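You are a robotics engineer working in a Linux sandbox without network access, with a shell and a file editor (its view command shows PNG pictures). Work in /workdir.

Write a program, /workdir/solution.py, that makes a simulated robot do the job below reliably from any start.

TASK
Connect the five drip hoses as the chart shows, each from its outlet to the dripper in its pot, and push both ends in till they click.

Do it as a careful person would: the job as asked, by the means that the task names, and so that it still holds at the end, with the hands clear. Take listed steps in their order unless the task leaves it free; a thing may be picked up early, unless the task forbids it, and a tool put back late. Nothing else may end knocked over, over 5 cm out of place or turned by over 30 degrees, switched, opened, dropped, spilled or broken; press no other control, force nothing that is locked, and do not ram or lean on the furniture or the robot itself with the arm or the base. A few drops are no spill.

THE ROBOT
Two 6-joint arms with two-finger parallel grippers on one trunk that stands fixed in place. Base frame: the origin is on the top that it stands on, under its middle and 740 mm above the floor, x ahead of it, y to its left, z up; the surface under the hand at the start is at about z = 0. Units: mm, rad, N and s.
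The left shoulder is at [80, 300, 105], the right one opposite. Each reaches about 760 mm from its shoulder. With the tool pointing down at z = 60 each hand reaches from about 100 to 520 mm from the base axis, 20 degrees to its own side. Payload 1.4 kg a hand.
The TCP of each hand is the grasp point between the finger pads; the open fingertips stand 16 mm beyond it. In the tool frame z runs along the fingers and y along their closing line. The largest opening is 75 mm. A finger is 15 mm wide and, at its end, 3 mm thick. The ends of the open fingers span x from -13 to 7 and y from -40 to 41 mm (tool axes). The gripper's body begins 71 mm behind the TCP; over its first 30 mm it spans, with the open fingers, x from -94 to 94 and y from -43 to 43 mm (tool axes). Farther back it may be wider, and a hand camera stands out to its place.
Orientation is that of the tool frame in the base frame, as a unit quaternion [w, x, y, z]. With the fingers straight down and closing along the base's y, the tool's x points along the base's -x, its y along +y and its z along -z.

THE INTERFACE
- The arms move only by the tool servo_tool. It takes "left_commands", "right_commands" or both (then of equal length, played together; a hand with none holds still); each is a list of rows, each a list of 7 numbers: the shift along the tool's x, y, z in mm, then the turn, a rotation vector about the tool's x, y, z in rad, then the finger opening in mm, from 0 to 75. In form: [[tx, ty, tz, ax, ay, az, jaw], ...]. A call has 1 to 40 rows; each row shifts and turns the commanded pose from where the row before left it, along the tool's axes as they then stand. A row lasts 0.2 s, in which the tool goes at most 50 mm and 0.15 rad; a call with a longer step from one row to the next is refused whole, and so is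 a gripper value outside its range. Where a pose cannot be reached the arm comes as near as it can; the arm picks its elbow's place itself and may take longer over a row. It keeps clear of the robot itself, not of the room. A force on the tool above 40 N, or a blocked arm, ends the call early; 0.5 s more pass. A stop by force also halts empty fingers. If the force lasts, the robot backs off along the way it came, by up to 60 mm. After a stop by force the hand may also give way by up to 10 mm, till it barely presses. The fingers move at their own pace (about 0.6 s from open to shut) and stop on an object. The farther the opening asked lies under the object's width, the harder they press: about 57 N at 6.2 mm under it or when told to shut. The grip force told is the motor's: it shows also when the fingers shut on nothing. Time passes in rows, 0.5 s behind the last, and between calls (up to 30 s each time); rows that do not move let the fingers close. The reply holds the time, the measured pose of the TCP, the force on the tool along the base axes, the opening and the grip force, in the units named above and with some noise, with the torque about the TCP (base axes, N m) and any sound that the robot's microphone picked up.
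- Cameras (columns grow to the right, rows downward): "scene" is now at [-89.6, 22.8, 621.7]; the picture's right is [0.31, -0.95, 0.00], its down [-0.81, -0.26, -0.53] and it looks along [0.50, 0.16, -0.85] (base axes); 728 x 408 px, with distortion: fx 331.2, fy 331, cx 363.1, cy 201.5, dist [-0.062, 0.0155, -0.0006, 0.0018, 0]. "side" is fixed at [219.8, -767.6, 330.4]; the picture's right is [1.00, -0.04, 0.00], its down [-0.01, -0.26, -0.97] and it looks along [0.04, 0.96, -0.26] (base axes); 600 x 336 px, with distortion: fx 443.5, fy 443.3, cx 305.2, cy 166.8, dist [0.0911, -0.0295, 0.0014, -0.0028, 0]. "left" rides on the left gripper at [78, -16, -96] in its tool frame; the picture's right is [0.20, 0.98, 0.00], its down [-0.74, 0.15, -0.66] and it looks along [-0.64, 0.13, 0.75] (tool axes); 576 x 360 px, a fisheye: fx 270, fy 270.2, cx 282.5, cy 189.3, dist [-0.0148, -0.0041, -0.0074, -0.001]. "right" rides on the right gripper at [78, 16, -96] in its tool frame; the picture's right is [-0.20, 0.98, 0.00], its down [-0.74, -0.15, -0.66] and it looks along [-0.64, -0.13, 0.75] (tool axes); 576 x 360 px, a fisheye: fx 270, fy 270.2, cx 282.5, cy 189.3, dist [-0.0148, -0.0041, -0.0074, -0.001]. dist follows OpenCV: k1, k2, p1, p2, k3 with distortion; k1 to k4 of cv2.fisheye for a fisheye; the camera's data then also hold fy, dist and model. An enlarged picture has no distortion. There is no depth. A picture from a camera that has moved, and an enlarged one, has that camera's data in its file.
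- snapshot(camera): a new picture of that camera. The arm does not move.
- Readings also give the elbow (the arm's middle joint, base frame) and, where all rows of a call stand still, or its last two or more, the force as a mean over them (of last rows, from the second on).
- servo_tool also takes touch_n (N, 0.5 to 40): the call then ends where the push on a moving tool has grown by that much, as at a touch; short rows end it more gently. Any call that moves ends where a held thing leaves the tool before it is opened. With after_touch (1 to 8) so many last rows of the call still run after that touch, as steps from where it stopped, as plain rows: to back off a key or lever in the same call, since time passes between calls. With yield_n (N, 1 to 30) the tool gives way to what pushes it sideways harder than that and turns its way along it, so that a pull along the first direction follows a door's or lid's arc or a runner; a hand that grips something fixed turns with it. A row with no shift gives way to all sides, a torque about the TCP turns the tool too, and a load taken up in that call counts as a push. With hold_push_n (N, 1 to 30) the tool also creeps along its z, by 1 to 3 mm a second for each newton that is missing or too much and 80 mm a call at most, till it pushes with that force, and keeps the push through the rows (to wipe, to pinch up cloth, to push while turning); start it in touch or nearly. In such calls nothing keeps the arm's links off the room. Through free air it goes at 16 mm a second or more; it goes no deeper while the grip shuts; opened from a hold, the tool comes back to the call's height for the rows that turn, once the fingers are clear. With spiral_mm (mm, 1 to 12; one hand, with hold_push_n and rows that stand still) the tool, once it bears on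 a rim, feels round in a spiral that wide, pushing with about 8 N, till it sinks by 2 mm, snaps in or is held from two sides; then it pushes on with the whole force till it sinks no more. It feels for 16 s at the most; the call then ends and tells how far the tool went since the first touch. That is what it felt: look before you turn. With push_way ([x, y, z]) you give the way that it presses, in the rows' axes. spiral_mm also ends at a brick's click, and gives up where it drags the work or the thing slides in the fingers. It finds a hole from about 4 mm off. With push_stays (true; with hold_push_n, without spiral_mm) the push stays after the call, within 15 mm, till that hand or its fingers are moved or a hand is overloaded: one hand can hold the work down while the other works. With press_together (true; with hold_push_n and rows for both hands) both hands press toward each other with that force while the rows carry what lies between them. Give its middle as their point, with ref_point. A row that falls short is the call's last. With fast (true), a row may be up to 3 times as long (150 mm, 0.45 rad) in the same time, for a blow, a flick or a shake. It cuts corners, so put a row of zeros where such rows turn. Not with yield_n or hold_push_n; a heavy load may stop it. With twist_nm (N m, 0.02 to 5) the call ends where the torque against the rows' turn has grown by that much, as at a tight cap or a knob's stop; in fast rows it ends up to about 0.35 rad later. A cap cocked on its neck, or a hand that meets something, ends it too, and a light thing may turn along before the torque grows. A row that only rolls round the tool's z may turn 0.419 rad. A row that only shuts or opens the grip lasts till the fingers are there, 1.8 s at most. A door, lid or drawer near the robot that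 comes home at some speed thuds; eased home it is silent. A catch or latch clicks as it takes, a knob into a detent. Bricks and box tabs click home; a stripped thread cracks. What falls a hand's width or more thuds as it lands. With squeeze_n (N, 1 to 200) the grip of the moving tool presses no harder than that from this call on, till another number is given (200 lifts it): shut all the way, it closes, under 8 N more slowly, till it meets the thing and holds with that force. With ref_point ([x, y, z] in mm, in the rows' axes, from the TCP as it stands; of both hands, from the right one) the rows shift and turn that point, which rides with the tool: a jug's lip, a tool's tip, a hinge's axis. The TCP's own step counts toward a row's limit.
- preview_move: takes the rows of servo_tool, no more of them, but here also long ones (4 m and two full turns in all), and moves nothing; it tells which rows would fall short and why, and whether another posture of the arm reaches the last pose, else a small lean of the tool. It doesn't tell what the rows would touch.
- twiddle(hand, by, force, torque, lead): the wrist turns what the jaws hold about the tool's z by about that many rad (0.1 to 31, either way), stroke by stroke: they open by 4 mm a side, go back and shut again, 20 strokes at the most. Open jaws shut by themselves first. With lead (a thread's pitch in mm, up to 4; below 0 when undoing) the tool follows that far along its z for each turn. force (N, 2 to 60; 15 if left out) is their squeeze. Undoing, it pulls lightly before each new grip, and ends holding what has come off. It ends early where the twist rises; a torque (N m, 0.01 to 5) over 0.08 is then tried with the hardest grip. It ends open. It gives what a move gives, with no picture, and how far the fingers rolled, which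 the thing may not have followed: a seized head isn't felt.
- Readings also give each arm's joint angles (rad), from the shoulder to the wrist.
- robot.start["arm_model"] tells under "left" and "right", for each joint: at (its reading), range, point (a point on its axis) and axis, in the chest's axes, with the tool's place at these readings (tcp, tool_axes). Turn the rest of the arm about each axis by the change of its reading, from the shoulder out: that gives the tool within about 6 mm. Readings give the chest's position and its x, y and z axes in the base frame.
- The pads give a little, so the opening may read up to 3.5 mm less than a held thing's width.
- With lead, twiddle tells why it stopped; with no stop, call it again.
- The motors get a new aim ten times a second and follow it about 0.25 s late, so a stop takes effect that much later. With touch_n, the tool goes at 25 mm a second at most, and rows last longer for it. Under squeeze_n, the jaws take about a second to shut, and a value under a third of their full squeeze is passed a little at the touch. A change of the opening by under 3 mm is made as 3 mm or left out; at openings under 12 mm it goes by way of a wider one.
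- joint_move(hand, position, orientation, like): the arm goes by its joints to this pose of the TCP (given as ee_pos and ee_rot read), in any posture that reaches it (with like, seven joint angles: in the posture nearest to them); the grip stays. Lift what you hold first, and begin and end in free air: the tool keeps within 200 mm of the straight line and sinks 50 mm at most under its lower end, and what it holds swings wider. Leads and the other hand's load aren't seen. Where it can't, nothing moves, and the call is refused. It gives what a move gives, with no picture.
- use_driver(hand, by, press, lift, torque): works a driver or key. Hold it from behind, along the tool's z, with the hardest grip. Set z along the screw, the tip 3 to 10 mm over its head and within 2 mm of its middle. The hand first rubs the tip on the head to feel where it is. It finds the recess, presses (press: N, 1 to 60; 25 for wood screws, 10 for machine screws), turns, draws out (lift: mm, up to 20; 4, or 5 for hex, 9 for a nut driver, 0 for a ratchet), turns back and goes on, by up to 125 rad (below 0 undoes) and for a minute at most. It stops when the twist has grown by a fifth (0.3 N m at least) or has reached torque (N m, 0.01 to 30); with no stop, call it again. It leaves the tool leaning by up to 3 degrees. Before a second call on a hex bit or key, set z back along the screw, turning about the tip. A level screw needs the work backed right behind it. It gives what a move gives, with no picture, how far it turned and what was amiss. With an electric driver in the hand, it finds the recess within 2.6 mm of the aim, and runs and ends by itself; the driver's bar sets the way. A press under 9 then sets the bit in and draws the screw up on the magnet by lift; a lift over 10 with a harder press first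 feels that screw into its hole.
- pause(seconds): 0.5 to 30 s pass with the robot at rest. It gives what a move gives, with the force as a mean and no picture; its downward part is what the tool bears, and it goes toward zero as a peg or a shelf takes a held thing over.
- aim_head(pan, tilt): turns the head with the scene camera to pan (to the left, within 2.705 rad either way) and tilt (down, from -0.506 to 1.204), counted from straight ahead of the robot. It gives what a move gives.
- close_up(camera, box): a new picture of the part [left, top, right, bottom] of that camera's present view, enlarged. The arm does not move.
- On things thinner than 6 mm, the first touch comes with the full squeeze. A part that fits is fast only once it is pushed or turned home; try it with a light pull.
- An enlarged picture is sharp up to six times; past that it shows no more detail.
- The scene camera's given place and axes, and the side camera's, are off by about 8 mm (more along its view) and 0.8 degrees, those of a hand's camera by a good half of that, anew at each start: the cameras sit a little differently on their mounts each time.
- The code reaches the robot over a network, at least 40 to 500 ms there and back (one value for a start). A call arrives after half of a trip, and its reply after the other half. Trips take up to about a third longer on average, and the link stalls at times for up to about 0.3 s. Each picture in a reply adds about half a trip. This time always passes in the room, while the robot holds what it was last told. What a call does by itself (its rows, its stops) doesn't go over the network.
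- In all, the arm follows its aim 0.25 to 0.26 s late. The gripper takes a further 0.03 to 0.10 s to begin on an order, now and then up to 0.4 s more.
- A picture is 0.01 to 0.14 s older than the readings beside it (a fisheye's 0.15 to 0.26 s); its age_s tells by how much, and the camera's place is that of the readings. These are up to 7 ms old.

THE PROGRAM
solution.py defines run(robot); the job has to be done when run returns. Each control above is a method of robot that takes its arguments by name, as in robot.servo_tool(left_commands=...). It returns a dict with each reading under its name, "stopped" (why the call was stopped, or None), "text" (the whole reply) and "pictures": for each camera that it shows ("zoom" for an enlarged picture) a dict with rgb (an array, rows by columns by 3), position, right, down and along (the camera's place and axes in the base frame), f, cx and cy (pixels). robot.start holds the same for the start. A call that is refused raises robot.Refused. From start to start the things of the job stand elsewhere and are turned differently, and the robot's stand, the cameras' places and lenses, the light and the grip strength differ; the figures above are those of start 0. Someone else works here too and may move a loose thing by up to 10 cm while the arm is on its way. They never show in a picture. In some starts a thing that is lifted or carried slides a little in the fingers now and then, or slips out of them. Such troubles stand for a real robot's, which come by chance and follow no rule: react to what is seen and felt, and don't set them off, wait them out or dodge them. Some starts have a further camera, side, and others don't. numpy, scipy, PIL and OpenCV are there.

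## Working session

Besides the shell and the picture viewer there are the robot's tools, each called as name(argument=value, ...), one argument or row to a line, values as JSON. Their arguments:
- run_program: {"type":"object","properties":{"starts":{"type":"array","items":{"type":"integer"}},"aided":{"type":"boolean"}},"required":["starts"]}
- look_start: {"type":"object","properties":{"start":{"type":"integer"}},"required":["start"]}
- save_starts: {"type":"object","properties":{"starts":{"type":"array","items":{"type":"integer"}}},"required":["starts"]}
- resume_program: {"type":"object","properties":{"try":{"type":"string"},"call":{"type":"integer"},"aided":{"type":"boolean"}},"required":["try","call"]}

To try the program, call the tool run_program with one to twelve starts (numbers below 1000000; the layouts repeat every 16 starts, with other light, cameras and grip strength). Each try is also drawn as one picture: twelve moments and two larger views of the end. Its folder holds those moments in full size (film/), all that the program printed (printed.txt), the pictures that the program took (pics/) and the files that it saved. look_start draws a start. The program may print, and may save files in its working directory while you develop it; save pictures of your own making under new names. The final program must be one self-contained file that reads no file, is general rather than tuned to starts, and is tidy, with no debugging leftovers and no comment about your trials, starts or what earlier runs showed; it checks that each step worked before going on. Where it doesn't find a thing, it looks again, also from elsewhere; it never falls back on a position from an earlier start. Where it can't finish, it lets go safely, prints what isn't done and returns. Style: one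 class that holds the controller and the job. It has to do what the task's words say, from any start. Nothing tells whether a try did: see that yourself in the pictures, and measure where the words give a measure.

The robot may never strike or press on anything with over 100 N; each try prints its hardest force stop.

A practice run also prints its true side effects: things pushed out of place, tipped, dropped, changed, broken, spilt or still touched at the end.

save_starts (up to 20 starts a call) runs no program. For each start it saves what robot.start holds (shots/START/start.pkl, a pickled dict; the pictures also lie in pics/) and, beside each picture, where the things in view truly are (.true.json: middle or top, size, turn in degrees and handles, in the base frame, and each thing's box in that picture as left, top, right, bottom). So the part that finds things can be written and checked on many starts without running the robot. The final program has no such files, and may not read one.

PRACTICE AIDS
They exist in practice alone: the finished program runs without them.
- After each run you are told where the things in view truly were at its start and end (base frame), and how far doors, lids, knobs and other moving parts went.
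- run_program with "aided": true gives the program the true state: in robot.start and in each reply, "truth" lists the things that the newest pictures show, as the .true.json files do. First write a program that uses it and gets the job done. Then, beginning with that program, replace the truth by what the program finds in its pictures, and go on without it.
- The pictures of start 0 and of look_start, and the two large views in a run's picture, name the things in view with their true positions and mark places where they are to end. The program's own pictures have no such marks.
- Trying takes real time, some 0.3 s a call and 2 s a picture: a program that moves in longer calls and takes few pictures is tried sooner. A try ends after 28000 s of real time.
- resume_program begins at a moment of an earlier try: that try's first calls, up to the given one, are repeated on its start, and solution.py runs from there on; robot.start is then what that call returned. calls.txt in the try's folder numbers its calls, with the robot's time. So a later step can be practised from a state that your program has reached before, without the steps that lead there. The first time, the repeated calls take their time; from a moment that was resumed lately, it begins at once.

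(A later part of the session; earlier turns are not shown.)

```bash
cd /workdir && cat src/5_motion.py
```

```text
# Poses over the table that show the digits and icons: back from and beside the middle outlet,
# height, and the hand's heading and angle in degrees.
CALIBRATION_POSES = [(60, 230, 160, 0, 20), (120, 90, 110, 20, 50), (60, -70, 110, 10, 50),
                     (160, -70, 130, -50, 20), (180, -10, 170, -50, 60), (130, 50, 150, -70, 50),
                     (120, 100, 130, -140, -10)]
# Poses from which a hand camera searches its side of the table: x, y and the heading in degrees.
SEARCH_POSES = [(250, 360, 10), (240, 370, -80), (220, 170, -30), (260, 150, -140)]
# The pushes that are tried in turn: the force, and the lean backward and sideways in degrees.
PUSHES = [(16, 1, 0), (28, 2, 0), (30, 4.5, 0), (30, 7, 0), (32, 3, 0), (33, 0, 0), (34, -2.5, 0),
          (35, 0, 3), (35, 3.5, 3), (35, 7, 3), (35, 9.5, 0), (35, 6, -3), (35, 2.5, -3), (35, -1, -3),
          (42, 1.5, 0), (42, 4, 0), (42, -1.5, 0), (42, 7, 0), (48, 3.5, 0), (48, 0.5, 0)]
PARKED = np.array([-0.35, -0.55, 1.25, 1.35, np.pi / 2, 0.0])     # upright, out of the head's view
# The fingers' angles to a connector's pin: two to move it, one to set it in, and one to push it.
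SQUARE, PAST_SQUARE, LEAN, STEEP = 90 * DEG, 112 * DEG, 62 * DEG, 28 * DEG
GRASP = np.array([0.5, 0.0, 13.5])        # a held connector's middle, in the tool's axes
JAW, WIDE_JAW = 24.0, 44.0                # the openings to go round a connector, and to look past it
NARROW_JAW = 15.5                         # the opening to get in between it and its neighbours
PINCH = 2.0                               # the opening that holds a hose without crushing it
HOVER = 42.0                              # how high over a thing the hand takes its last look
TETHER = 310.0                            # how far from its plugged end a hose's free end may be laid
LEAST_LEEWAY = (2, -1, -4, -7, -10)       # the room a hand must have, for ever more daring tries
SIDE_ROOM = 500.0                         # the arms stay within this y
LOOP_Z = 240.0                            # how high a plugged hose may loop
# How far a hand may be drawn toward the robot and up, on its way to or from a pose.
RETREATS = [(0, 70), (60, 50), (0, 150), (70, 140), (130, 90), (40, 240), (140, 200)]


def arm_shape(arm, q, jaw):
    """Balls (x, y, z, radius) that stand for the fingers, gripper, camera, wrist and forearm."""
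    place, axes, joints, directions = truly(arm, q)
    finger = [(7, 3, 16), (-7, 3, 16), (7, 7, -5), (-23, 7, 0), (-39, 11, -15), (-54, 14, -25),
              (-68, 17, -34), (-84, 19, -39), (-100, 20, -44), (7, 15, -35), (7, 22, -62),
              (-47, 2, -20), (-61, 3, -30), (-76, 4, -37), (-92, 4, -42)]
    hand = [(x, side * (jaw / 2 + y), z, 0) for x, y, z in finger for side in (-1, 1)]
    hand += [(x, y, -75, 0) for x in (-94, -44, 7) for y in (-43, 0, 43)]
    hand = np.array(hand + [(*arm.eye + (7, 0, -12), 18), (40, 0, -120, 8), (-44, 0, -110, 32)], float)
    hand[:, :3] = place + hand[:, :3] @ axes.T
    wrist = [joints[4] + directions[4] * arm.side * out for out in (0, 45, 90)]
    forearm = np.linspace(joints[3], joints[2], 4)
    return np.vstack([hand, np.column_stack([[*wrist, *forearm], np.full(7, 33.0)])])


def retreats(arm, q):
    """The readings q, and those with the hand drawn back from there, turned as little as can be.

    A hand that holds a hose would drag it about, so it only rises, and the less the shorter that is.
    """
    place, axes = forward(arm, q)[:2]
    places = [place + (-back, 0, up) for back, up in RETREATS
              if not arm.held or (back == 0 and up < arm.held.run / 2.5)]
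    poses = [np.clip(inverse(arm, place, axes), *(arm.limits + (0.05, -0.05)).T) for place in places
             if length((place + axes @ WRIST_IN_TOOL - arm.base) * FLAT) > 110]
    return [q] + [pose for pose in poses if joint_room(arm, pose) > 0.04]


def gap_to_bar(balls, first, last, radius):
    """How far the nearest of these balls is from a round bar between two points."""
    points, bar = balls[:, :3] - first, np.subtract(last, first)
    feet = np.outer(np.clip(points @ bar / (bar @ bar), 0, 1), bar)
    return (length(points - feet) - balls[:, 3]).min() - radius


def row_between(first, last, jaw):
    """The row of servo_tool that leads from one pose of the tool to another."""
    (start, axes), (end, turned) = first, last
    return [*((end - start) @ axes).tolist(), *turn_vector(axes.T @ turned).tolist(), jaw]


def new_socket(name, height, pot=None):
    """An outlet or dripper: `taken` while a connector stands in it, `plugged` once that has clicked."""
    return Bag(name=name, height=height, pot=pot, place=None, taken=False, plugged=False, failed=[])


def new_hose(colour, sockets):
    return Bag(colour=colour, sockets=sockets,
               ends=[], pieces=[], rank=0,             # what was last seen of it on the table
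               snag=None, is_clear=False,              # where it runs under the manifold, if it may
               misses=[], laid=[],                     # where it was missed, and where it was laid
               draws=0, setbacks=0)


def unplugged(hose):
    return [socket for socket in hose.sockets if not socket.plugged]


def fixed_ends(hose):
    return [socket.place for socket in hose.sockets if socket.plugged]


def lies_near(hose, place, radius):
    return any(piece.score > SURE and length(piece.middle - place) < radius for piece in hose.pieces)


def movable(hoses, daring):
    """The hoses with a loose end that haven't been moved about too often, the least trouble first."""
    loose = [hose for hose in hoses if len(hose.laid) < 4 + 2 * daring
             and not any(socket.taken for socket in unplugged(hose))]
    return sorted(loose, key=lambda hose: hose.setbacks + len(unplugged(hose)) / 3)


def misses(hose, thing, angle):
    """How often taking the hose at this place has gone wrong: for plugging (LEAN), or else for moving."""
    return sum(length(thing.middle - place) < 15 and (angle == LEAN) == (tried == LEAN)
               for place, tried in hose.misses)


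class DripHoseJob:
    """The controller of both arms, and the job.  A step that fails raises RuntimeError."""

    def __init__(self, robot):
        self.robot = robot
        self.reply = robot.start
        self.head = Bag(name="scene", mount=np.zeros(6))
        self.arms = [self.new_arm("left", 1), self.new_arm("right", -1)]
        self.clicks = 0
        self.catches = []                              # the places where an arm was held back
        self.white = None
        self.manifold = None
        self.chart_x = None
        self.pots = {}
        self.outlets = [new_socket(f"outlet {number}", OUTLET_HEIGHT) for number in range(1, 6)]
        self.hoses = []
        self.grid = self.maps = None

    def new_arm(self, name, side):
        start = self.robot.start
        model = start["arm_model"][name]
        arm = Bag(name=name, side=side, base=np.add(model["point"][0], start["chest position"]),
                  limits=np.array(model["range"])[JOINTS], jaw=75.0, parked=False, held=None, way_out=[],
                  stay=None,                           # its shape while it stays to hold the manifold
                  shift=np.zeros(3), bias=np.zeros(6), sag=np.zeros(6), mount=np.zeros(6))
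        arm.command, arm.view = self.joints(arm), view_of(start["pictures"][name])
        place, axes = self.pose(arm)
        arm.eye, arm.gaze = (arm.view.place - place) @ axes, axes.T @ arm.view.axes
        return arm

    def sockets(self):
        return [socket for hose in self.hoses for socket in hose.sockets]

    # ------------------------------------------------------------------ moving

    def joints(self, arm):
        """The joint angles as the motors read them."""
        axes = Rotation.from_quat(np.roll(self.reply[arm.name + "_ee_rot"], -1)).as_matrix()
        q = inverse(arm, np.array(self.reply[arm.name + "_ee_pos"]), axes)
        return q if np.isfinite(q).all() else np.array(self.reply[arm.name + "_joint angles"])[JOINTS]

    def opening(self, arm):
        return self.reply[arm.name + "_grip_width"]

    def pose(self, arm, q=None):
        """The tool's true place and axes, now or at these readings."""
        return truly(arm, self.joints(arm) if q is None else q)[:2]

    @staticmethod
    def solve(arm, point, axes, at=np.zeros(3)):
        """The readings at which the tool's point `at` is truly at `point`, with these axes."""
        q = inverse(arm, point - axes @ at - arm.shift, axes)
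        return q - joint_error(arm, q) if np.isfinite(q).all() else q

    def command(self, arm, path, jaw=None, pace=1.0, rest=0, may_stop=False):
        """Leads the joints' command through the angles of `path`."""
        if min(joint_room(arm, q) for q in path) < -0.02:
            raise RuntimeError("a pose is out of reach")
        arm.jaw, arm.parked = float(arm.jaw if jaw is None else jaw), False
        rows = []
        for goal in path:
            fine = [forward(arm, q)[:2] for q in np.linspace(arm.command, goal, 5)]
            count = 4 * max(max(length(b - a) / 40, length(turn_vector(p.T @ q)) / 0.125)
                            for (a, p), (b, q) in zip(fine, fine[1:]))
            poses = [forward(arm, q)[:2] for q in np.linspace(arm.command, goal, int(count / pace) + 2)]
            rows += [row_between(*pair, arm.jaw) for pair in zip(poses, poses[1:])]
            arm.command = goal
        rows += [[0.0] * 6 + [arm.jaw]] * rest
        for first in range(0, len(rows), 40):
            self.reply = self.robot.servo_tool(**{arm.name + "_commands": rows[first:first + 40]})
            heard = str(self.reply.get("heard"))
            self.clicks += "snap" in heard or "click" in heard
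            if self.reply["stopped"] or "as far as the arm can" in self.reply["text"]:
                for halted in self.arms if self.reply["stopped"] else [arm]:
                    halted.command = self.joints(halted)
                if may_stop or (not self.reply["stopped"] and self.strayed(arm, path[-1]) < 15):
                    return
                raise RuntimeError(f"the {arm.name} arm stopped: {self.reply['stopped'] or 'out of reach'}")

    def check_reach(self, arm, q):
        """Asks the robot whether it would let the arm go from here to the readings q."""
        row = row_between(forward(arm, arm.command)[:2], forward(arm, q)[:2], arm.jaw)
        if "fall short" in self.robot.preview_move(**{arm.name + "_commands": [row]})["text"]:
            raise RuntimeError(f"the {arm.name} arm does not get there")

    def follow(self, arm, path, **how):
        """Moves the joints through `path`, leading each by what its friction makes it lag."""
        if self.strayed(arm, arm.command) > 25:
            self.say('NOTE resync', self.joints(arm) - arm.command, self.strayed(arm, arm.command))  #D
            self.tie(arm, self.joints(arm))
        before = [self.joints(arm), *path[:-1]]
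        self.command(arm, [q + FRICTION * np.tanh((q - last) / 0.005)
                           for q, last in zip(path, before)], **how)

    def glide(self, arm, point, axes=None, at=np.zeros(3), **how):
        """Takes the tool's point `at` straight to `point`, turning evenly to `axes`."""
        place, now = self.pose(arm)
        start = place + now @ at
        twist = np.zeros(3) if axes is None else turn_vector(axes @ now.T)
        count = int(max(length(point - start) / 25, length(twist) / 0.08)) + 1
        self.follow(arm, [self.solve(arm, start + (point - start) * t, turn(twist * t) @ now, at)
                          for t in np.arange(1, count + 1) / count], **how)

    def travel(self, arm, goal, **how):
        """Goes by the joints to `goal`; where something holds the arm back, it returns the way it came."""
        if joint_room(arm, goal) < 0:
            raise RuntimeError("a pose is out of reach")
        way = self.route(arm, self.joints(arm), goal)
        try:
            self.follow(arm, way[1:], **how)
            off = length(self.pose(arm)[0] - self.pose(arm, goal)[0])
            self.strays.append(round(off, 1))  #D
            self.say('NOTE stray', self.joints(arm) - goal, off) if off > 12 else 0  #D
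            if off > 45:
                raise RuntimeError(f"the {arm.name} arm was held back")
        except RuntimeError:
            self.catches.append(self.pose(arm)[0])
            legs = [length(np.linspace(*leg, 20) - self.joints(arm)).min() for leg in zip(way, way[1:])]
            self.follow(arm, way[np.argmin(legs)::-1], pace=0.6)
            raise
        if off > 12:
            self.tie(arm, goal)

    def route(self, arm, start, goal):
        """The readings to go through from `start` to `goal`, so as to keep clearest of everything."""
        outs, ins = ([(self.hazard(arm, q, via), via) for via in retreats(arm, q)] for q in (start, goal))
        pairs = [(out + into, first, last) for out, first in outs for into, last in ins]
        least, way = np.inf, None
        for hazard, first, last in sorted(pairs, key=lambda pair: pair[0]):
            hazard += self.hazard(arm, first, last) if hazard < least else 0
            if hazard < least:
                least, way = hazard, [start, first, last, goal]
        return way

    def hazard(self, arm, first, last):
        """The length of the way between two readings, each mm weighed by what the arm may meet there."""
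        span = length((last - first) * (350, 350, 300, 200, 150, 80))
        weights = []
        for q in np.linspace(first, last, 2 * int(span / 50) + 3)[1::2]:
            balls = arm_shape(arm, q, arm.jaw)
            tip, hard = balls[0, :3], min(self.clearance(balls), self.own_room(arm, q, balls))
            weight = 1 + max(30 - hard, 0) ** 2 / 2 + max(20 - self.clearance(balls, wide=True), 0)
            if self.manifold:                          # plugged hoses loop anywhere behind its front
                back = self.from_manifold(balls[:, :3])[:, 1]
                weight += max((np.minimum(back + 60, LOOP_Z - balls[:, 2]) + balls[:, 3]).max(), 0) / 2
            weight += sum(max(120 - length(tip - place), 0) for place in self.catches)
            if arm.held:                               # the hose is neither hoisted nor pulled taut
                stretch = max((length(tip - place) for place in arm.held.fixed), default=0)
                weight += max(tip[2] - 190, 0) + 5 * max(stretch - 0.85 * arm.held.run, 0)
            weights.append(weight)
        return span * np.mean(weights)

    def strayed(self, arm, q):
        """How far the tool is from where it would be at q, with 0.1 rad counting as 20 mm."""
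        (place, axes), (goal, turned) = self.pose(arm), self.pose(arm, q)
        return max(length(goal - place), 200 * length(turn_vector(axes.T @ turned)))

    def tie(self, arm, q):
        """Sets the command outright to q, close by: the rows only ever shift it, so it may stray."""
        place, axes = forward(arm, q)[:2]
< truncated lines 267-323 >
...arm, [arm.command], jaw=jaw, rest=2 if jaw > PINCH else 4, may_stop=True)
            if not self.reply["stopped"]:
                break
        return self.opening(arm)

    def back_off(self, arm):
        """Takes the hand out of the work along its way out, as far as the joints allow."""
        place, axes = self.pose(arm)
        corners, arm.way_out = [np.zeros(3), *arm.way_out], []
        path = [self.solve(arm, place + shift, axes) for first, last in zip(corners, corners[1:])
                for shift in np.linspace(first, last, 4)[1:]]
        path = list(itertools.takewhile(lambda q: joint_room(arm, q) > 0, path))
        if path:
            self.follow(arm, path, pace=0.6)

    def park(self, arm):
        """Swings the arm out of the head's view."""
        if not arm.parked:
            if not any(self.attempt("Parking", self.travel, arm, PARKED) for _ in range(3)):
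                raise RuntimeError(f"the {arm.name} arm cannot be parked")
            self.tie(arm, PARKED)
            arm.parked, arm.stay = True, None

    def from_manifold(self, points):
        """How far the points lie to the right of, behind and above the foot of its middle outlet."""
        return (points - self.manifold.place) @ self.manifold.axes

    def room(self, arm, q, jaw, wide=False, tips=True, without=None):
        """How far the arm is from the things and from the robot itself, if it can get there."""
        if joint_room(arm, q) < -0.02:
            return -np.inf
        balls = arm_shape(arm, q, jaw)
        return min(self.clearance(balls[0 if tips else 8:], wide, without), self.own_room(arm, q, balls))

    def own_room(self, arm, q, balls):
        """How far the hand, among the arm's balls, is from the robot itself."""
        bars = [(*truly(arm, q)[2][1:3], 43),                                     # the upper arm
                ((0, 0, 0), (-75, 0, 500), 50), ((22, 0, 0), (-40, 0, 107), 66)]  # the trunk
        for x, y, _ in (other.base for other in self.arms):                       # the arms' feet
            bars += [((x, y, 0), (x, y, 109), 62), ((x - 22, y - 71, 69), (x - 22, y + 71, 69), 63)]
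        gaps = [gap_to_bar(balls[:-4], *bar) for bar in bars]
        for stay in (other.stay for other in self.arms if other is not arm and other.stay is not None):
            gaps.append((length(balls[:, None, :3] - stay[:, :3]) - balls[:, 3:] - stay[:, 3]).min() - 20)
        return min(gaps)

    def clearance(self, balls, wide=False, without=None):
        """How far these balls are from the table and what stands on it, `without` one socket's hose.

        With `wide`, the room that plants and plugged hoses take up counts too.
        """
        points, z = balls[:, :3], balls[:, 2]
        gaps = [z, SIDE_ROOM + 25 - abs(points[:, 1])]
        if self.manifold:
            along, back, _ = self.from_manifold(points).T
            slope = 0.6 * (z - DIGIT_Z) - 0.8 * (back + DIGIT_AHEAD)
            gaps.append(np.max([abs(along - 10) - 150, abs(back + 8) - 26, z - OUTLET_Z, slope], 0))
        if self.chart_x:
            gaps.append(self.chart_x - points[:, 0])
        for pot in self.pots.values():
            away = length((points - pot.middle) * FLAT)
            gaps.append(np.maximum(away - POT_RADIUS, z - (PLANT_Z if wide else RIM_Z)))
            gaps.append(np.maximum(away - 25, z - DRIPPER_Z))
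        radius, height = (55, 75) if wide else (SOCKET_RADIUS, 35)
        for socket in self.sockets():
            if socket.taken and socket is not without:
                away = length((points - socket.place) * FLAT)
                gaps.append(np.maximum(away - radius, z - socket.place[2] - height))
        return np.min(gaps - balls[:, 3])

    def bodies(self):
        """The corners of the manifold, of each pot with its plant, and of each standing connector."""
        box = [(along, back, z) for along in (-140, 140) for back, z in
               ((-34, 0), (-32, 4), (-8, OUTLET_Z), (17, OUTLET_Z), (17, 0))]
        inlet = (148, 3, 20) + (13, 9, 9) * CUBE
        ring = level(np.arange(12) * np.pi / 6)
        pot = np.vstack([ring * 36, ring * (POT_RADIUS + 2) + RIM_Z * UP, ring * 30 + PLANT_Z * UP])
        return [*(self.manifold.place + part @ self.manifold.axes.T for part in (box, inlet)),
                *(pot + other.middle * FLAT for other in self.pots.values()),
                *(socket.place + 15 * UP + (10, 10, 25) * CUBE for socket in self.sockets() if socket.taken)]

    # ------------------------------------------------------------------ looking

    def take(self, camera, box=None):
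        """A picture, or a close-up of a box in it, and the arm's readings for it."""
        q = None if camera is self.head else self.joints(camera)
        if box:
            return view_of(self.robot.close_up(camera=camera.name, box=box)["pictures"]["zoom"]), q
        camera.view = view_of(self.robot.snapshot(camera=camera.name)["pictures"][camera.name])
        return camera.view, q

    def box_round(self, camera, points):
        """The box of the camera's picture that holds all these points."""
        q = None if camera is self.head else self.joints(camera)
        pixels = project(self.corrected(camera, camera.view, q), points)
        size = np.array(camera.view.rgb.shape[1::-1])
        span = np.clip(np.ptp(pixels, axis=0), 40, size)
        corner = np.clip((pixels.min(0) + pixels.max(0) - span) / 2, 0, size - span)
        return [int(n) for n in (*corner, *corner + span)]

    def corrected(self, camera, view, q):
        """The view from where the camera truly is."""
        place, axes = view.place, view.axes
        if q is not None:
            tool, frame = self.pose(camera, q)
            place, axes = tool + frame @ camera.eye, frame @ camera.gaze
        return placed(view, place + axes @ camera.mount[:3], axes @ turn(camera.mount[3:]))

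    def look(self, camera, points=None):
        """A picture from where the camera truly is; with `points`, a close-up of them."""
        box = None if points is None else self.box_round(camera, points)
        return self.corrected(camera, *self.take(camera, box))

    def aim_head(self, pan=0.0, tilt=0.88):
        self.reply = self.robot.aim_head(pan=pan, tilt=tilt)
        return self.take(self.head)[0]

    # ------------------------------------------------------------------ getting to know the scene

    def survey(self):
        """Reads the chart, calibrates arms and cameras, and finds the sockets."""
        for arm in self.arms:
            self.command(arm, [arm.command - [0, 0.3, 0, 0, 0, 0]], pace=0.6)
            self.park(arm)
        for pan, tilt in ((0.0, 0.88), (0.0, 0.7), (0.2, 0.8), (-0.2, 0.8)):
            whole = self.aim_head(pan, tilt)
            corners = [(x, y, DIGIT_Z) for x in (290, 490) for y in (-250, 250)]
            front = self.take(self.head, self.box_round(self.head, corners))[0]
            digits = digit_row(front)
            if digits is None:
                continue
            corners = digits[2] + [(x, y, z) for x, z in ((180, 90), (280, 320)) for y in (-240, 170)]
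            back = self.take(self.head, self.box_round(self.head, corners))[0]
            chart = read_chart(back)
            if chart:
                break
        else:
            raise RuntimeError("the manifold or the chart was not found")
        self.white = white_of(whole.rgb)
        self.place_manifold(digits)
        self.calibrate(digits, front, back)
        self.aim_head()
        self.find_pots(list(POT_HUES))
        for outlet, (colour, pot) in zip(self.outlets, chart):
            self.hoses.append(new_hose(colour, [outlet, self.pots[pot].dripper]))

    def place_manifold(self, digits):
        """Places the manifold and its outlets by its five digits."""
        along = unit((digits[4] - digits[0]) * FLAT)
        back = np.cross(UP, along)
        self.manifold = Bag(place=digits.mean(0) * FLAT + DIGIT_AHEAD * back,
                            axes=np.column_stack([along, back, UP]))
        for i, outlet in enumerate(self.outlets):
            outlet.place = self.manifold.place + PITCH * (i - 2) * along + OUTLET_Z * UP

    def find_manifold(self):
        """Looks with the head whether the manifold has been moved, as far as its digits show."""
        for reach in ((110, 220, 0), (230, 380, 0)):
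            digits = digit_row(self.look(self.head, self.manifold.place + reach * CUBE))
            if digits is not None:
                break
        self.say('digits', digits is not None and digits.mean(0) * FLAT + DIGIT_AHEAD * self.manifold.axes[:, 1] - self.manifold.place)  #D
        if digits is not None:
            expected = [(PITCH * i, -DIGIT_AHEAD, DIGIT_Z) for i in (-2, 2)]
            if length(self.from_manifold(digits[[0, 4]]) - expected).max() > 9:
                self.place_manifold(digits)

    def find_pots(self, names):
        """Looks with the head for these pots, first where they last stood, and for their drippers."""
        row = self.manifold.place + (50, 0, RIM_Z)
        views = []
        for name in names:
            seen, near = 0, []
            if name in self.pots:
                near = [self.look(self.head, self.pots[name].middle + (110, 130, 0) * CUBE)]
                rim, seen = find_pot(near, self.white, name, self.pots[name].middle, 110)
            if seen < 0.45:
                near = views = views or [self.look(self.head, row + (0, y, 0) + (130, 190, 0) * CUBE)
                                         for y in (-270, 0, 270)]
                rim, seen = find_pot(views, self.white, name, row, (230, 500))
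            if seen < 0.25:
                raise RuntimeError(f"the {name} pot was not found")
            guess = rim * FLAT + DRIPPER_Z * UP
            ring, score = max((find_ring(view, guess, 24) for view in near), key=lambda found: found[1])
            pot = self.pots.setdefault(name, Bag(dripper=new_socket(f"the {name} pot", DRIPPER_HEIGHT, name)))
            pot.middle, pot.dripper.place = rim, ring if score > 0.5 else guess

    def calibrate(self, digits, *head_views):
        """Shows the digits and icons to each hand camera from several poses, and its fingertips."""
        shots = [(self.head, view, None) for view in head_views]
        fingers = []
        for arm in self.arms:
            fingers.append(self.sight_fingers(arm))
            for back, aside, height, heading, angle in CALIBRATION_POSES:
                q = inverse(arm, self.manifold.place + (-back, arm.side * aside, height),
                            plugging(arm.side * heading * DEG, angle * DEG))
                if joint_room(arm, q) > 0.05:
                    self.travel(arm, q, jaw=0, rest=1)
                    shots.append((arm, *self.take(arm)))
            self.park(arm)
        self.adjust(digits, shots, fingers)

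    def sight_fingers(self, arm):
        """The tips of the open fingers in a close-up, cleared of what lies behind them."""
        box, pictures = None, []
        for heading in arm.side * DEG * np.array([15.0, -40.0, -70.0]):
            place = arm.base * FLAT + 200 * level(heading) + 110 * UP
            self.travel(arm, inverse(arm, place, plugging(heading, 5 * DEG)), jaw=75, rest=1)
            tip = FINGER_TIP + (0, self.opening(arm) / 2, 0)
            tips = np.array([tip, tip * (1, -1, 1)])
            place, axes = self.pose(arm)
            box = box or self.box_round(arm, place + (tips * (1, 1.7, 1)) @ axes.T)
            view, q = self.take(arm, box)
            pictures.append(view.rgb)
        view.rgb = np.max(pictures, 0)
        expected, behind = (project(self.corrected(arm, view, q), place + (tips - back) @ axes.T)
                            for back in (0, (6, 0, 32)))
        found = finger_tips(view, expected, behind)
        if found is None or length(found - expected).max() > 0.25 * view.focal[0]:
            raise RuntimeError(f"the {arm.name} camera does not show the fingertips")
        return arm, view, q, tips, found

    def adjust(self, digits, shots, fingers):
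        """Fits the joints' errors, the cameras' mounts and the landmarks to all the pictures."""
        spots = [(digit_spots(view), icon_spots(view)) for _, view, _ in shots]
        icons = spots[1][1]
        names = sorted(icons, key=lambda name: -icons[name][1])
        marks = Bag(row=np.array([*digits.mean(0)[:2], azimuth_of(digits[4] - digits[0])]),
                    slip=np.zeros((5, 3)),
                    icons=np.array([on_level(shots[1][1], icons[name], 135 + 40 * i)
                                    for i, name in enumerate(names)]))
        unknowns = [(marks, "row", (20, 20, 0.05)), (marks, "slip", (0.7, 0.3, 0.3)), (marks, "icons", 40),
                    (self.head, "mount", (7, 7, 16, 0.012, 0.012, 0.012))]
        for arm in self.arms:
            unknowns += [(arm, "shift", (7, 4, 4)), (arm, "bias", np.repeat((0.014, 0.04), 3)),
                         (arm, "sag", (0, 0.002, 0.002, 0.005, 0.005, 0)),
                         (arm, "mount", (4, 4, 9, 0.008, 0.008, 0.008))]
        first = [getattr(owner, name).copy() for owner, name, _ in unknowns]
        cuts = np.cumsum([value.size for value in first])

        def landmarks(x):
            for (owner, name, spread), value, part in zip(unknowns, first, np.split(x, cuts)):
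                setattr(owner, name, value + part.reshape(value.shape) * spread)
            row = (*marks.row[:2], DIGIT_Z) + np.outer(np.arange(-2, 3) * DIGIT_PITCH, level(marks.row[2]))
            return np.vstack([row + marks.slip[:, [1, 0, 2]], marks.icons])

        def misfit(x):
            points = landmarks(x)
            errors = [project(self.corrected(*shot), points[[i for i, _ in seen]])
                      - [pixel for _, pixel in seen] for shot, seen in zip(shots, pairs) if seen]
            for arm, view, q, tips, found in fingers:
                place, axes = self.pose(arm, q)
                errors.append((project(self.corrected(arm, view, q), place + tips @ axes.T) - found) / 2)
            errors = np.concatenate(errors).ravel()
            return np.concatenate([x, errors * (1 + (errors / soft) ** 2) ** -0.3 / 0.6])

        x = np.zeros(cuts[-1])
        for gate, soft in ((None, 8.0), (9.0, 2.0), (4.0, 1.0)):
            row = landmarks(x)[:5]
            pairs = [match_digits(project(self.corrected(*shot), row), found, gate)
                     + [(5 + names.index(name), pixel) for name, pixel in named.items()]
                     for shot, (found, named) in zip(shots, spots)]
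            x = least_squares(misfit, x, max_nfev=8, diff_step=None).x
        points = landmarks(x)
        for arm in self.arms:
            if sum(i < 5 for shot, seen in zip(shots, pairs) if shot[0] is arm for i, _ in seen) < 12:
                raise RuntimeError(f"the {arm.name} arm could not be calibrated")
        self.place_manifold(points[:5])
        self.chart_x = points[5:, 0].min() - 15
```

```bash
cd /workdir && sed -n 262,328p src/5_motion.py
```

```text
        return max(length(goal - place), 200 * length(turn_vector(axes.T @ turned)))

    def tie(self, arm, q):
        """Sets the command outright to q, close by: the rows only ever shift it, so it may stray."""
        place, axes = forward(arm, q)[:2]
        try:
            self.reply = self.robot.joint_move(
                hand=arm.name, position=place.tolist(), like=np.insert(q, 2, 0).tolist(),
                orientation=np.roll(Rotation.from_matrix(axes).as_quat(), 1).tolist())
            arm.command = q
        except self.robot.Refused:
            arm.command = self.joints(arm)

    def landing(self, arm, q, at, z):
        """Where the tool's point `at` gets to height z by the shoulder alone, and the readings there."""
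        q = q.copy()
        for _ in range(3):
            place, axes, joints, directions = truly(arm, q)
            point = place + axes @ at
            q[1] += (z - point[2]) / np.cross(directions[1], point - joints[1])[2]
        return point, q

    def trim(self, arm, at, goal, within=0.6):
        """Turns the wrist till the shoulder alone would land the tool's point `at` on `goal`.

        The big joints stick and slip by several millimetres, so they rest in the meantime.
        """
        for _ in range(6):
            q = self.joints(arm)
            point, landed = self.landing(arm, q, at, goal[2])
            miss = (goal - point)[:2]
            if length(miss) < within:
                return
            effects = []
            for nudge in np.eye(6)[3:] * 0.01:
                moved, other = self.landing(arm, q + nudge, at, goal[2])
                effects.append([*(moved - point)[:2] * 100, (other - landed)[1] * 3000])
            terms = np.vstack([np.transpose(effects), np.diag([10.0, 10.0, 12.0])])
            change = np.r_[0, 0, 0, np.linalg.lstsq(terms, np.r_[miss, np.zeros(4)], rcond=None)[0]]
            way = np.sign(change) * (abs(change) > 0.0012)
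            lead = way * np.maximum(way * (arm.command - q), 0.8 * FRICTION)
            self.command(arm, [np.where(way != 0, q + lead + 0.8 * change, arm.command)])

    def lower(self, arm, at, z):
        """Lets the tool's point `at` down to height z by the shoulder alone."""
        q = self.joints(arm)
        self.command(arm, [q])
        self.command(arm, [self.landing(arm, q, at, z)[1] + FRICTION * np.eye(6)[1]], pace=0.15)

    def press(self, arm, q, at, forces):
        """Applies these forces in turn with the tool's point `at`, which rests at the readings q."""
        path = [q + joint_load(arm, q, force, at) / STIFFNESS for force in forces]
        self.command(arm, path, pace=0.6, may_stop=True)

    def relax(self, arm):
        """Takes all push off the joints."""
        self.command(arm, [self.joints(arm)], pace=0.6)

    def grip(self, arm, jaw):
        """Opens or shuts the fingers where they are, and gives their opening."""
        for _ in range(3):                             # a thing that rolls in the fingers stops the call
            self.command(arm, [arm.command], jaw=jaw, rest=2 if jaw > PINCH else 4, may_stop=True)
            if not self.reply["stopped"]:
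                break
        return self.opening(arm)

    def back_off(self, arm):
```

```bash
cd /workdir && sed -n 1,330p src/6_job.py
```

```text
    def scan(self, closely=False):
        """Maps the table with the head, or also with the hands, and finds the connectors on it."""
        self.find_manifold()
        grids = [grid_round(np.array([270, 245.5 * side, BODY_RADIUS]), (230, 245), 1.0)
                 for side in (-1, 1)]
        views = [self.look(self.head, [(x, side * y, 0) for x in (40, 480) for y in (-20, 470)])
                 for side in (-1, 1)]
        halves = [tint_maps(view, grid, self.bodies()) for view, grid in zip(views, grids)]
        self.grid = np.hstack(grids)
        self.maps = {name: np.hstack([half[name] for half in halves]) for name in TINTS}
        layers = [self.maps, *(self.overfly() if closely else ())]
        for hose in self.hoses:
            found = []
            for maps in layers:
                for end in find_ends(maps, self.grid, hose.colour):
                    end.hemmed = clutter(maps, self.grid, end, 22) > 30 or self.is_walled(end)
                    end.free = not end.hemmed and bool(self.grips(hose, end, 0))
                    found.append(end)
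            found = distinct(found)
            if sum(end.score > SURE for end in found) > len(unplugged(hose)):
                self.check_sockets(hose.sockets)
            hose.ends = found[:len(unplugged(hose))]
            hose.pieces = find_pieces(self.maps, self.grid, hose.colour) if unplugged(hose) else []
            if not hose.is_clear:
                hose.snag = self.find_snag(hose)
                hose.is_clear = hose.snag is None
                self.say('NOTE snag', hose.colour, hose.snag) if hose.snag is not None else 0  #D
        for hose in self.hoses:
            hose.rank = self.rank(hose)
            self.say(hose.colour, hose.rank, [(*np.int32(e.middle[:2]).tolist(), round(e.azimuth / DEG), round(float(e.score), 2), int(clutter(self.maps, self.grid, e, 22))) for e in hose.ends])  #D

    def is_walled(self, thing):
        """Whether a finger beside this connector or piece would come down on the manifold or a pot."""
        place, ahead = thing.middle * FLAT + UP, level(thing.azimuth)
        beside = np.cross(UP, ahead) * (thing.width / 2 + 12)
        balls = [(*place + along * ahead + side * beside, 0) for along in (-9, 9) for side in (-1, 1)]
        return self.clearance(np.array(balls)) < 0

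    def rank(self, hose):
        """How late to begin a hose: those beside a snagged one come first, then that, then the topmost."""
        if hose.snag is not None:
            return -1000
        is_in_the_way = any(lies_near(hose, other.snag, 55) for other in self.hoses if other.snag is not None)
        is_lying = len(unplugged(hose)) == 2 and hose.ends
        return (covered(self.maps, self.grid, hose.ends) if is_lying else 0) - 2000 * is_in_the_way

    def find_snag(self, hose):
        """The place from which this hose runs deepest in under the manifold, or None."""
        snags = {}
        for piece in hose.pieces if len(unplugged(hose)) == 2 else ():
            own, *ahead = self.from_manifold(piece.middle + np.outer((0, -45, 45), level(piece.azimuth)))
            for along, back, _ in ahead:
                if abs(along) < 137 and -30 < back < 15 and own[1] < 15:
                    snags[back] = piece.middle
        return snags[max(snags)] if snags else None

    def overfly(self):
        """Maps of the table as the hand cameras see it from above."""
        for arm in self.arms:
            for x, y, heading in SEARCH_POSES:
                q = inverse(arm, np.array([x, arm.side * y, 120.0]), plugging(arm.side * heading * DEG, 0.1))
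                if self.room(arm, q, 75, wide=True) > 10:
                    self.travel(arm, q, jaw=75, rest=1)
                    yield tint_maps(self.look(arm), self.grid, self.bodies())
            self.park(arm)

    def check_sockets(self, sockets):
        """Takes a socket for empty again if the head sees the ring round its hole."""
        for socket in sockets:
            if socket.plugged:
                view = self.look(self.head, socket.place + 50 * CUBE)
                self.say('ring', socket.name, '%.2f' % find_ring(view, socket.place, 8)[1])  #D
                if find_ring(view, socket.place, 8)[1] > 0.7:
                    print(f"The hose has come out of {socket.name}.")
                    socket.plugged = socket.taken = False

    # ------------------------------------------------------------------ choosing the next step

    def leeway(self, arm, middle, azimuth, angle):
        """The mm of room and reach that the hand has to spare to take what lies there at this angle."""
        spare = np.inf
        for rise, jaw in ((0, JAW), (HOVER, WIDE_JAW)):
            q = self.solve(arm, middle + rise * UP, picking(azimuth, angle), GRASP)
            spare = min(spare, 200 * (joint_room(arm, q) - 0.05), self.room(arm, q, jaw, tips=False))
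        return spare

    def best_heading(self, arm, socket):
        """The heading along which this arm best plugs into the socket, or None."""
        others = [other.place for other in self.sockets() if other.taken and other is not socket]
        costs = {}
        for heading in np.arange(-70, 71, 10) * DEG:
            poses = [self.solve(arm, socket.place + (PIN_TIP + gap) * UP - back * level(heading),
                                plugging(heading, angle), GRASP)
                     for gap, back, angle in ((65, 35, LEAN), (-7, 0, LEAN), (-7, 0, STEEP), (28, 45, STEEP))]
            if min(joint_room(arm, q) for q in poses) < 0.08:
                continue
            room = min(self.room(arm, q, 12, tips=False, without=socket) for q in poses)
            sight = socket.place - np.outer(np.arange(20, 160, 5), level(heading))
            beside = min((length((sight - place) * FLAT).min() for place in others), default=30)
            failures = sum(name == arm.name and abs(heading - tried) < 0.3 for name, tried in socket.failed)
            if room > 2:
                own = min(self.own_room(arm, q, arm_shape(arm, q, 12)) for q in poses[:2])
                costs[heading] = (abs(heading + arm.side * 0.2) + 0.08 * max(10 - room, 0) + 0.5 * failures
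                                  + 0.04 * max(55 - own, 0) + 0.04 * max(22 - beside, 0))
        return min(costs, key=costs.get, default=None)

    def ways_to(self, sockets):
        """Each arm that can work at one of these sockets, with the socket and a heading."""
        ways = [(arm, socket, self.best_heading(arm, socket)) for socket in sockets for arm in self.arms]
        return [way for way in ways if way[2] is not None]

    @staticmethod
    def is_awkward(hose, end, angle, daring):
        """Whether to leave a connector be for now: it was missed there, or it isn't free.

        One that is hemmed in is by turns drawn out by its hose and picked out from straight above.
        """
        hemmed = end.hemmed * (2 if angle == LEAN else hose.draws % 2 == 0)
        return max(misses(hose, end, angle), hemmed, hose.snag is not None and hose.draws < 3) > daring

    def next_plug(self, hoses, daring):
        """The best step that plugs an end in as things lie, or None."""
        options = []
        for hose in hoses:
            ways = self.ways_to(unplugged(hose))
            takes = [(None, *way) for way in ways if way[1].taken]
            takes = takes or [(end, *way) for end in hose.ends for way in ways
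                              if self.leeway(way[0], end.middle, end.azimuth, LEAN) > LEAST_LEEWAY[daring]]
            for end, arm, socket, heading in takes:
                is_first = end and len(unplugged(hose)) == 2
                if end and self.is_awkward(hose, end, LEAN, daring):
                    continue
                if is_first and not (daring or hose.draws > 2 or any(
                        other.free for other in hose.ends if other is not end)):
                    continue                           # the other end is easier to get out beforehand
                cost = (2 * hose.setbacks + sum(name == arm.name for name, _ in socket.failed)
                        + max(length((socket.place - arm.base) * FLAT) - 420, 0) / 100)
                if is_first:
                    drag = max((length(other.middle - socket.place) - 340
                                for other in hose.ends if other is not end), default=100)
                    follows = [other for other, _, second, _ in takes
                               if other is not end and second is not socket]
                    cost += (1.5 + 1.5 * bool(socket.pot) + 2 * (not follows) + max(drag, 0) / 200
                             + any(other.hemmed for other in follows) - end.middle[0] / 1000)
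                options.append(Bag(cost=cost, hose=hose, arm=arm, act=self.plug, daring=daring,
                                   thing=end, socket=socket, heading=heading))
        return min(options, key=lambda option: option.cost, default=None)

    def grips(self, hose, thing, daring):
        """The ways to take this from above, the best first; after each miss another comes first."""
        grips = [Bag(arm=arm, flip=flip, angle=angle,
                     spare=self.leeway(arm, thing.middle, thing.azimuth + flip, angle))
                 for arm in self.arms for flip in (0, np.pi) for angle in (SQUARE, PAST_SQUARE)]
        grips = [grip for grip in grips if grip.spare > LEAST_LEEWAY[daring]]
        grips.sort(key=lambda grip: length(thing.middle - grip.arm.base) / 100 - min(grip.spare, 15)
                   + 3 * (grip.angle != SQUARE))
        first = misses(hose, thing, SQUARE) % max(len(grips), 1)
        return grips[first:] + grips[:first]

    def moving(self, hose, thing, grips, place, azimuth, daring):
        """The step that lays a connector or piece there, by the first of the grips that can; or None."""
        for grip in grips:
            if self.leeway(grip.arm, place, azimuth + grip.flip, grip.angle) > 10:
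                return Bag(act=self.move, hose=hose, thing=thing, place=place, azimuth=azimuth,
                           daring=daring, **vars(grip))
        return None

    def free_space(self, hose, places, azimuths):
        """How far from all else the ends of this one would lie in these poses."""
        litter = np.max([self.maps[name] for name in CHART_BARS if name != hose.colour], 0)
        bare = np.uint8(blur(litter, 1.5) < 0.5)
        for corners in self.bodies():
            cv2.fillConvexPoly(bare, cv2.convexHull(np.int32((corners - self.grid[0, 0])[:, [1, 0]])), 0)
        free = cv2.distanceTransform(bare, cv2.DIST_L2, 5)
        return laid_on(free, *(places - self.grid[0, 0]).T[:2], azimuths, [10, -10, -30], [0] * 3).min(1)

    def spots(self, hose, end):
        """Places and azimuths to lay this connector at, the best first."""
        fixed = fixed_ends(hose)
        others = [other.middle for other in hose.ends if other is not end]
        root = (fixed + others + [end.middle - HOSE_LENGTH * level(end.azimuth)])[0] * FLAT
        places = np.repeat(self.grid[70:340:15, 110:-110:15].reshape(-1, 3), 5, 0)
        bends = np.resize([0, -0.4, 0.4, -0.8, 0.8], len(places))
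        azimuths, span = azimuth_of((places - root).T) + bends, length(places - root)
        costs = (length(places - end.middle) / 150 + 2 * abs(bends)
                 + 0.2 * np.maximum(32 - self.free_space(hose, places, azimuths), 0)
                 + abs(span - (TETHER - 25 if fixed else HOSE_LENGTH) + 20 * len(hose.laid)) / 60
                 + 3 * sum(length(places - place) < 40 for place in hose.laid))
        usable = [i for i in np.argsort(costs) if span[i] < TETHER or not fixed]
        return [(places[i], azimuths[i]) for i in usable[:500]]

    def next_move(self, hoses, daring):
        """A step that lays a connector where it can be taken for plugging, or None."""
        for hose in movable(hoses, daring):
            arms = {arm.name: arm for arm, _, _ in self.ways_to(unplugged(hose))}.values()
            for end in hose.ends:
                is_ready = not self.is_awkward(hose, end, LEAN, daring) and any(
                    self.leeway(arm, end.middle, end.azimuth, LEAN) > LEAST_LEEWAY[daring] for arm in arms)
                if is_ready or self.is_awkward(hose, end, SQUARE, daring):
                    continue
                grips = self.grips(hose, end, daring)
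                for place, azimuth in self.spots(hose, end) if grips else ():
                    is_handy = any(all(self.leeway(arm, place, azimuth + off, LEAN) > 7
                                       for off in (0, -0.3, 0.3)) for arm in arms)
                    step = is_handy and self.moving(hose, end, grips, place, azimuth, daring)
                    if step:
                        return step
        return None

    def handles(self, hose):
        """Pieces to draw this hose by, each turned to the place of what is to come free."""
        if hose.snag is not None:
            for piece in sorted(hose.pieces, key=lambda piece: abs(length(piece.middle - hose.snag) - 55)):
                piece.azimuth += np.pi * (level(piece.azimuth) @ (hose.snag - piece.middle) < 0)
                yield piece, hose.snag
        elif hose.pieces:
            free = [end for end in hose.ends if end.free]
            roots = fixed_ends(hose) or [thing.middle for thing in free or hose.ends or hose.pieces]
            lying = [piece for piece in hose.pieces
                     if not fixed_ends(hose) or self.from_manifold(piece.middle)[1] < -35]
            for piece in traced(lying, roots[hose.draws % len(roots)])[::-1]:
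                yield piece, piece.middle + np.clip(HOSE_LENGTH - piece.run, 50, 150) * level(piece.azimuth)

    def draws(self, hose, daring):
        """The steps that would draw this hose into the open by a piece of it, the best first."""
        fixed = fixed_ends(hose)
        places = self.grid[90:250:15, 260:-260:15].reshape(-1, 3)
        for piece, stuck in self.handles(hose):
            if (clutter(self.maps, self.grid, piece, 9) > 8 or misses(hose, piece, SQUARE) > daring
                    or self.is_walled(piece)
                    or any(lies_near(other, piece.middle, 13) for other in self.hoses if other is not hose)
                    or any(length(piece.middle - end.middle) < 35 for end in hose.ends)):
                continue
            beyond = length(stuck - piece.middle)
            trailing, drawn = azimuth_of((stuck - places).T), length(places - stuck) - beyond
            if hose.snag is None:
                free = self.free_space(hose, places + beyond * level(trailing), trailing)
                costs = abs(drawn - 120) / 30 + 0.15 * np.maximum(30 - free, 0)
            else:                                      # half along the hose, half toward the robot
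                costs = abs(drawn - 90) / 30 + 3 * abs(trailing - azimuth_of(stuck - piece.middle) / 2)
            usable = [i for i in np.argsort(costs) if drawn[i] > 40
                      and all(length(places[i] - place) < piece.run for place in fixed)]
            for i, grip in itertools.product(usable[:60], self.grips(hose, piece, daring)):
                step = self.moving(hose, piece, [grip], places[i], trailing[i], 1)
                if step:
                    yield step

    def next_draw(self, hoses, daring):
        """A step that draws a hose into the open where it is hemmed in or hidden, or None."""
        return next((step for hose in movable(hoses, daring) if hose.snag is None
                     for step in self.draws(hose, daring)), None)

    def next_freeing(self, hoses, daring):
        """A step that gets a hose out from under the manifold, with a hand to lift that, or None."""
        for hose in movable(hoses, daring):
            if hose.snag is not None and hose.draws < 3:
                lifts = sorted(self.ways_to(self.outlets), key=lambda way: length(way[1].place - hose.snag))
                for step in self.draws(hose, daring):
                    for arm, outlet, heading in lifts:
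                        if arm is not step.arm and self.fits_beside(step, arm, outlet, heading):
                            step.act, step.lift = self.free, (arm, outlet, heading)
                            return step
        return None

    def fits_beside(self, step, arm, outlet, heading):
        """Whether there is room for the step while the other arm holds this outlet."""
        arm.stay = arm_shape(arm, self.solve(arm, outlet.place, plugging(heading, STEEP), GRASP), JAW)
        spare = min(self.leeway(step.arm, step.thing.middle, step.thing.azimuth + step.flip, step.angle),
                    self.leeway(step.arm, step.place, step.azimuth + step.flip, step.angle))
        arm.stay = None
        return spare > LEAST_LEEWAY[step.daring]

    # ------------------------------------------------------------------ picking up and laying down

    def hover(self, step, angle, flip):
        """Finds the step's connector or piece anew from just above it; tells also if it is hemmed in."""
        arm, thing, is_piece = step.arm, step.thing, step.thing.width == HOSE_WIDTH
        for _ in range(3):
            q = self.solve(arm, thing.middle + HOVER * UP, picking(thing.azimuth + flip, angle), GRASP)
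            self.travel(arm, q, jaw=WIDE_JAW, rest=1)
            grid = grid_round(thing.middle, 60, 1.0)
            self.tag = 'pick'  #D
            maps = tint_maps(self.look(arm), grid, self.bodies())
            found = [other for other in (find_pieces if is_piece else find_ends)(maps, grid, thing.colour)
                     if other.score > SURE
                     or (thing.score > SURE and length(other.middle - thing.middle) < 10)]
            if is_piece:
                found = [piece for piece in found if not self.is_walled(piece)
                         and clutter(maps, grid, piece, 9, halo=()) < 25] or found
            if not found:
                raise RuntimeError("it is not where it was seen")
            last, thing = thing, min(found, key=lambda other: length(other.middle - thing.middle))
            if is_piece:
                thing.azimuth += np.pi * (np.cos(thing.azimuth - last.azimuth) < 0)
            self.say('seen', thing.middle - last.middle, '%.1f %.2f' % ((thing.azimuth - last.azimuth) / DEG, thing.score), 'clutter', clutter(maps, grid, thing, 22, ()))  #D
            if self.leeway(arm, thing.middle, thing.azimuth + flip, angle) < LEAST_LEEWAY[step.daring] - 4:
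                raise RuntimeError("there is no room to take it")
            if length(thing.middle - last.middle) < 10 and np.cos(thing.azimuth - last.azimuth) > 0.98:
                break
        return thing, is_piece or clutter(maps, grid, thing, 22, halo=()) > 30 or self.is_walled(thing)

    def take_up(self, step, angle, flip=0.0):
        """Takes the step's lying connector or piece of hose, with the fingers at this angle to it."""
        arm, hose = step.arm, step.hose
        hose.misses.append((step.thing.middle, angle))
        thing, is_hemmed = self.hover(step, angle, flip)
        if is_hemmed and angle == LEAN and not step.daring:
            raise RuntimeError("something lies against it")
        axes = picking(thing.azimuth + flip, angle)
        self.check_reach(arm, self.solve(arm, thing.middle - 4 * UP, axes, GRASP))
        arm.way_out = [50 * UP]
        jaw, within = (NARROW_JAW, 0.7) if is_hemmed else (JAW, 1.2)
        self.glide(arm, thing.middle + 14 * UP, axes, GRASP, jaw=jaw, pace=0.5, rest=1)
        self.trim(arm, GRASP, thing.middle, within)
        self.lower(arm, GRASP, -2.5 if angle == SQUARE else 1.0 if angle == LEAN else 0.0)
        self.note(arm, 'down', thing.middle)  #D
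        shut = PINCH if thing.width == HOSE_WIDTH else 0.0
        width = self.grip(arm, shut)
        self.note(arm, 'shut %s' % self.reply[arm.name + '_grasp_force'], thing.middle)  #D
        if not -2.5 < width - thing.width < (0.6 if angle == LEAN else 2.5):
            raise RuntimeError("it was not taken cleanly")
        arm.held = Bag(place=thing.middle, axes=axes, least=shut + (width - shut) / 3,
                       run=step.thing.run, fixed=fixed_ends(hose))
        self.back_off(arm)
        self.check_grip(arm)
        hose.misses.pop()

    def check_grip(self, arm):
        if self.opening(arm) < arm.held.least:
            arm.held = None
```

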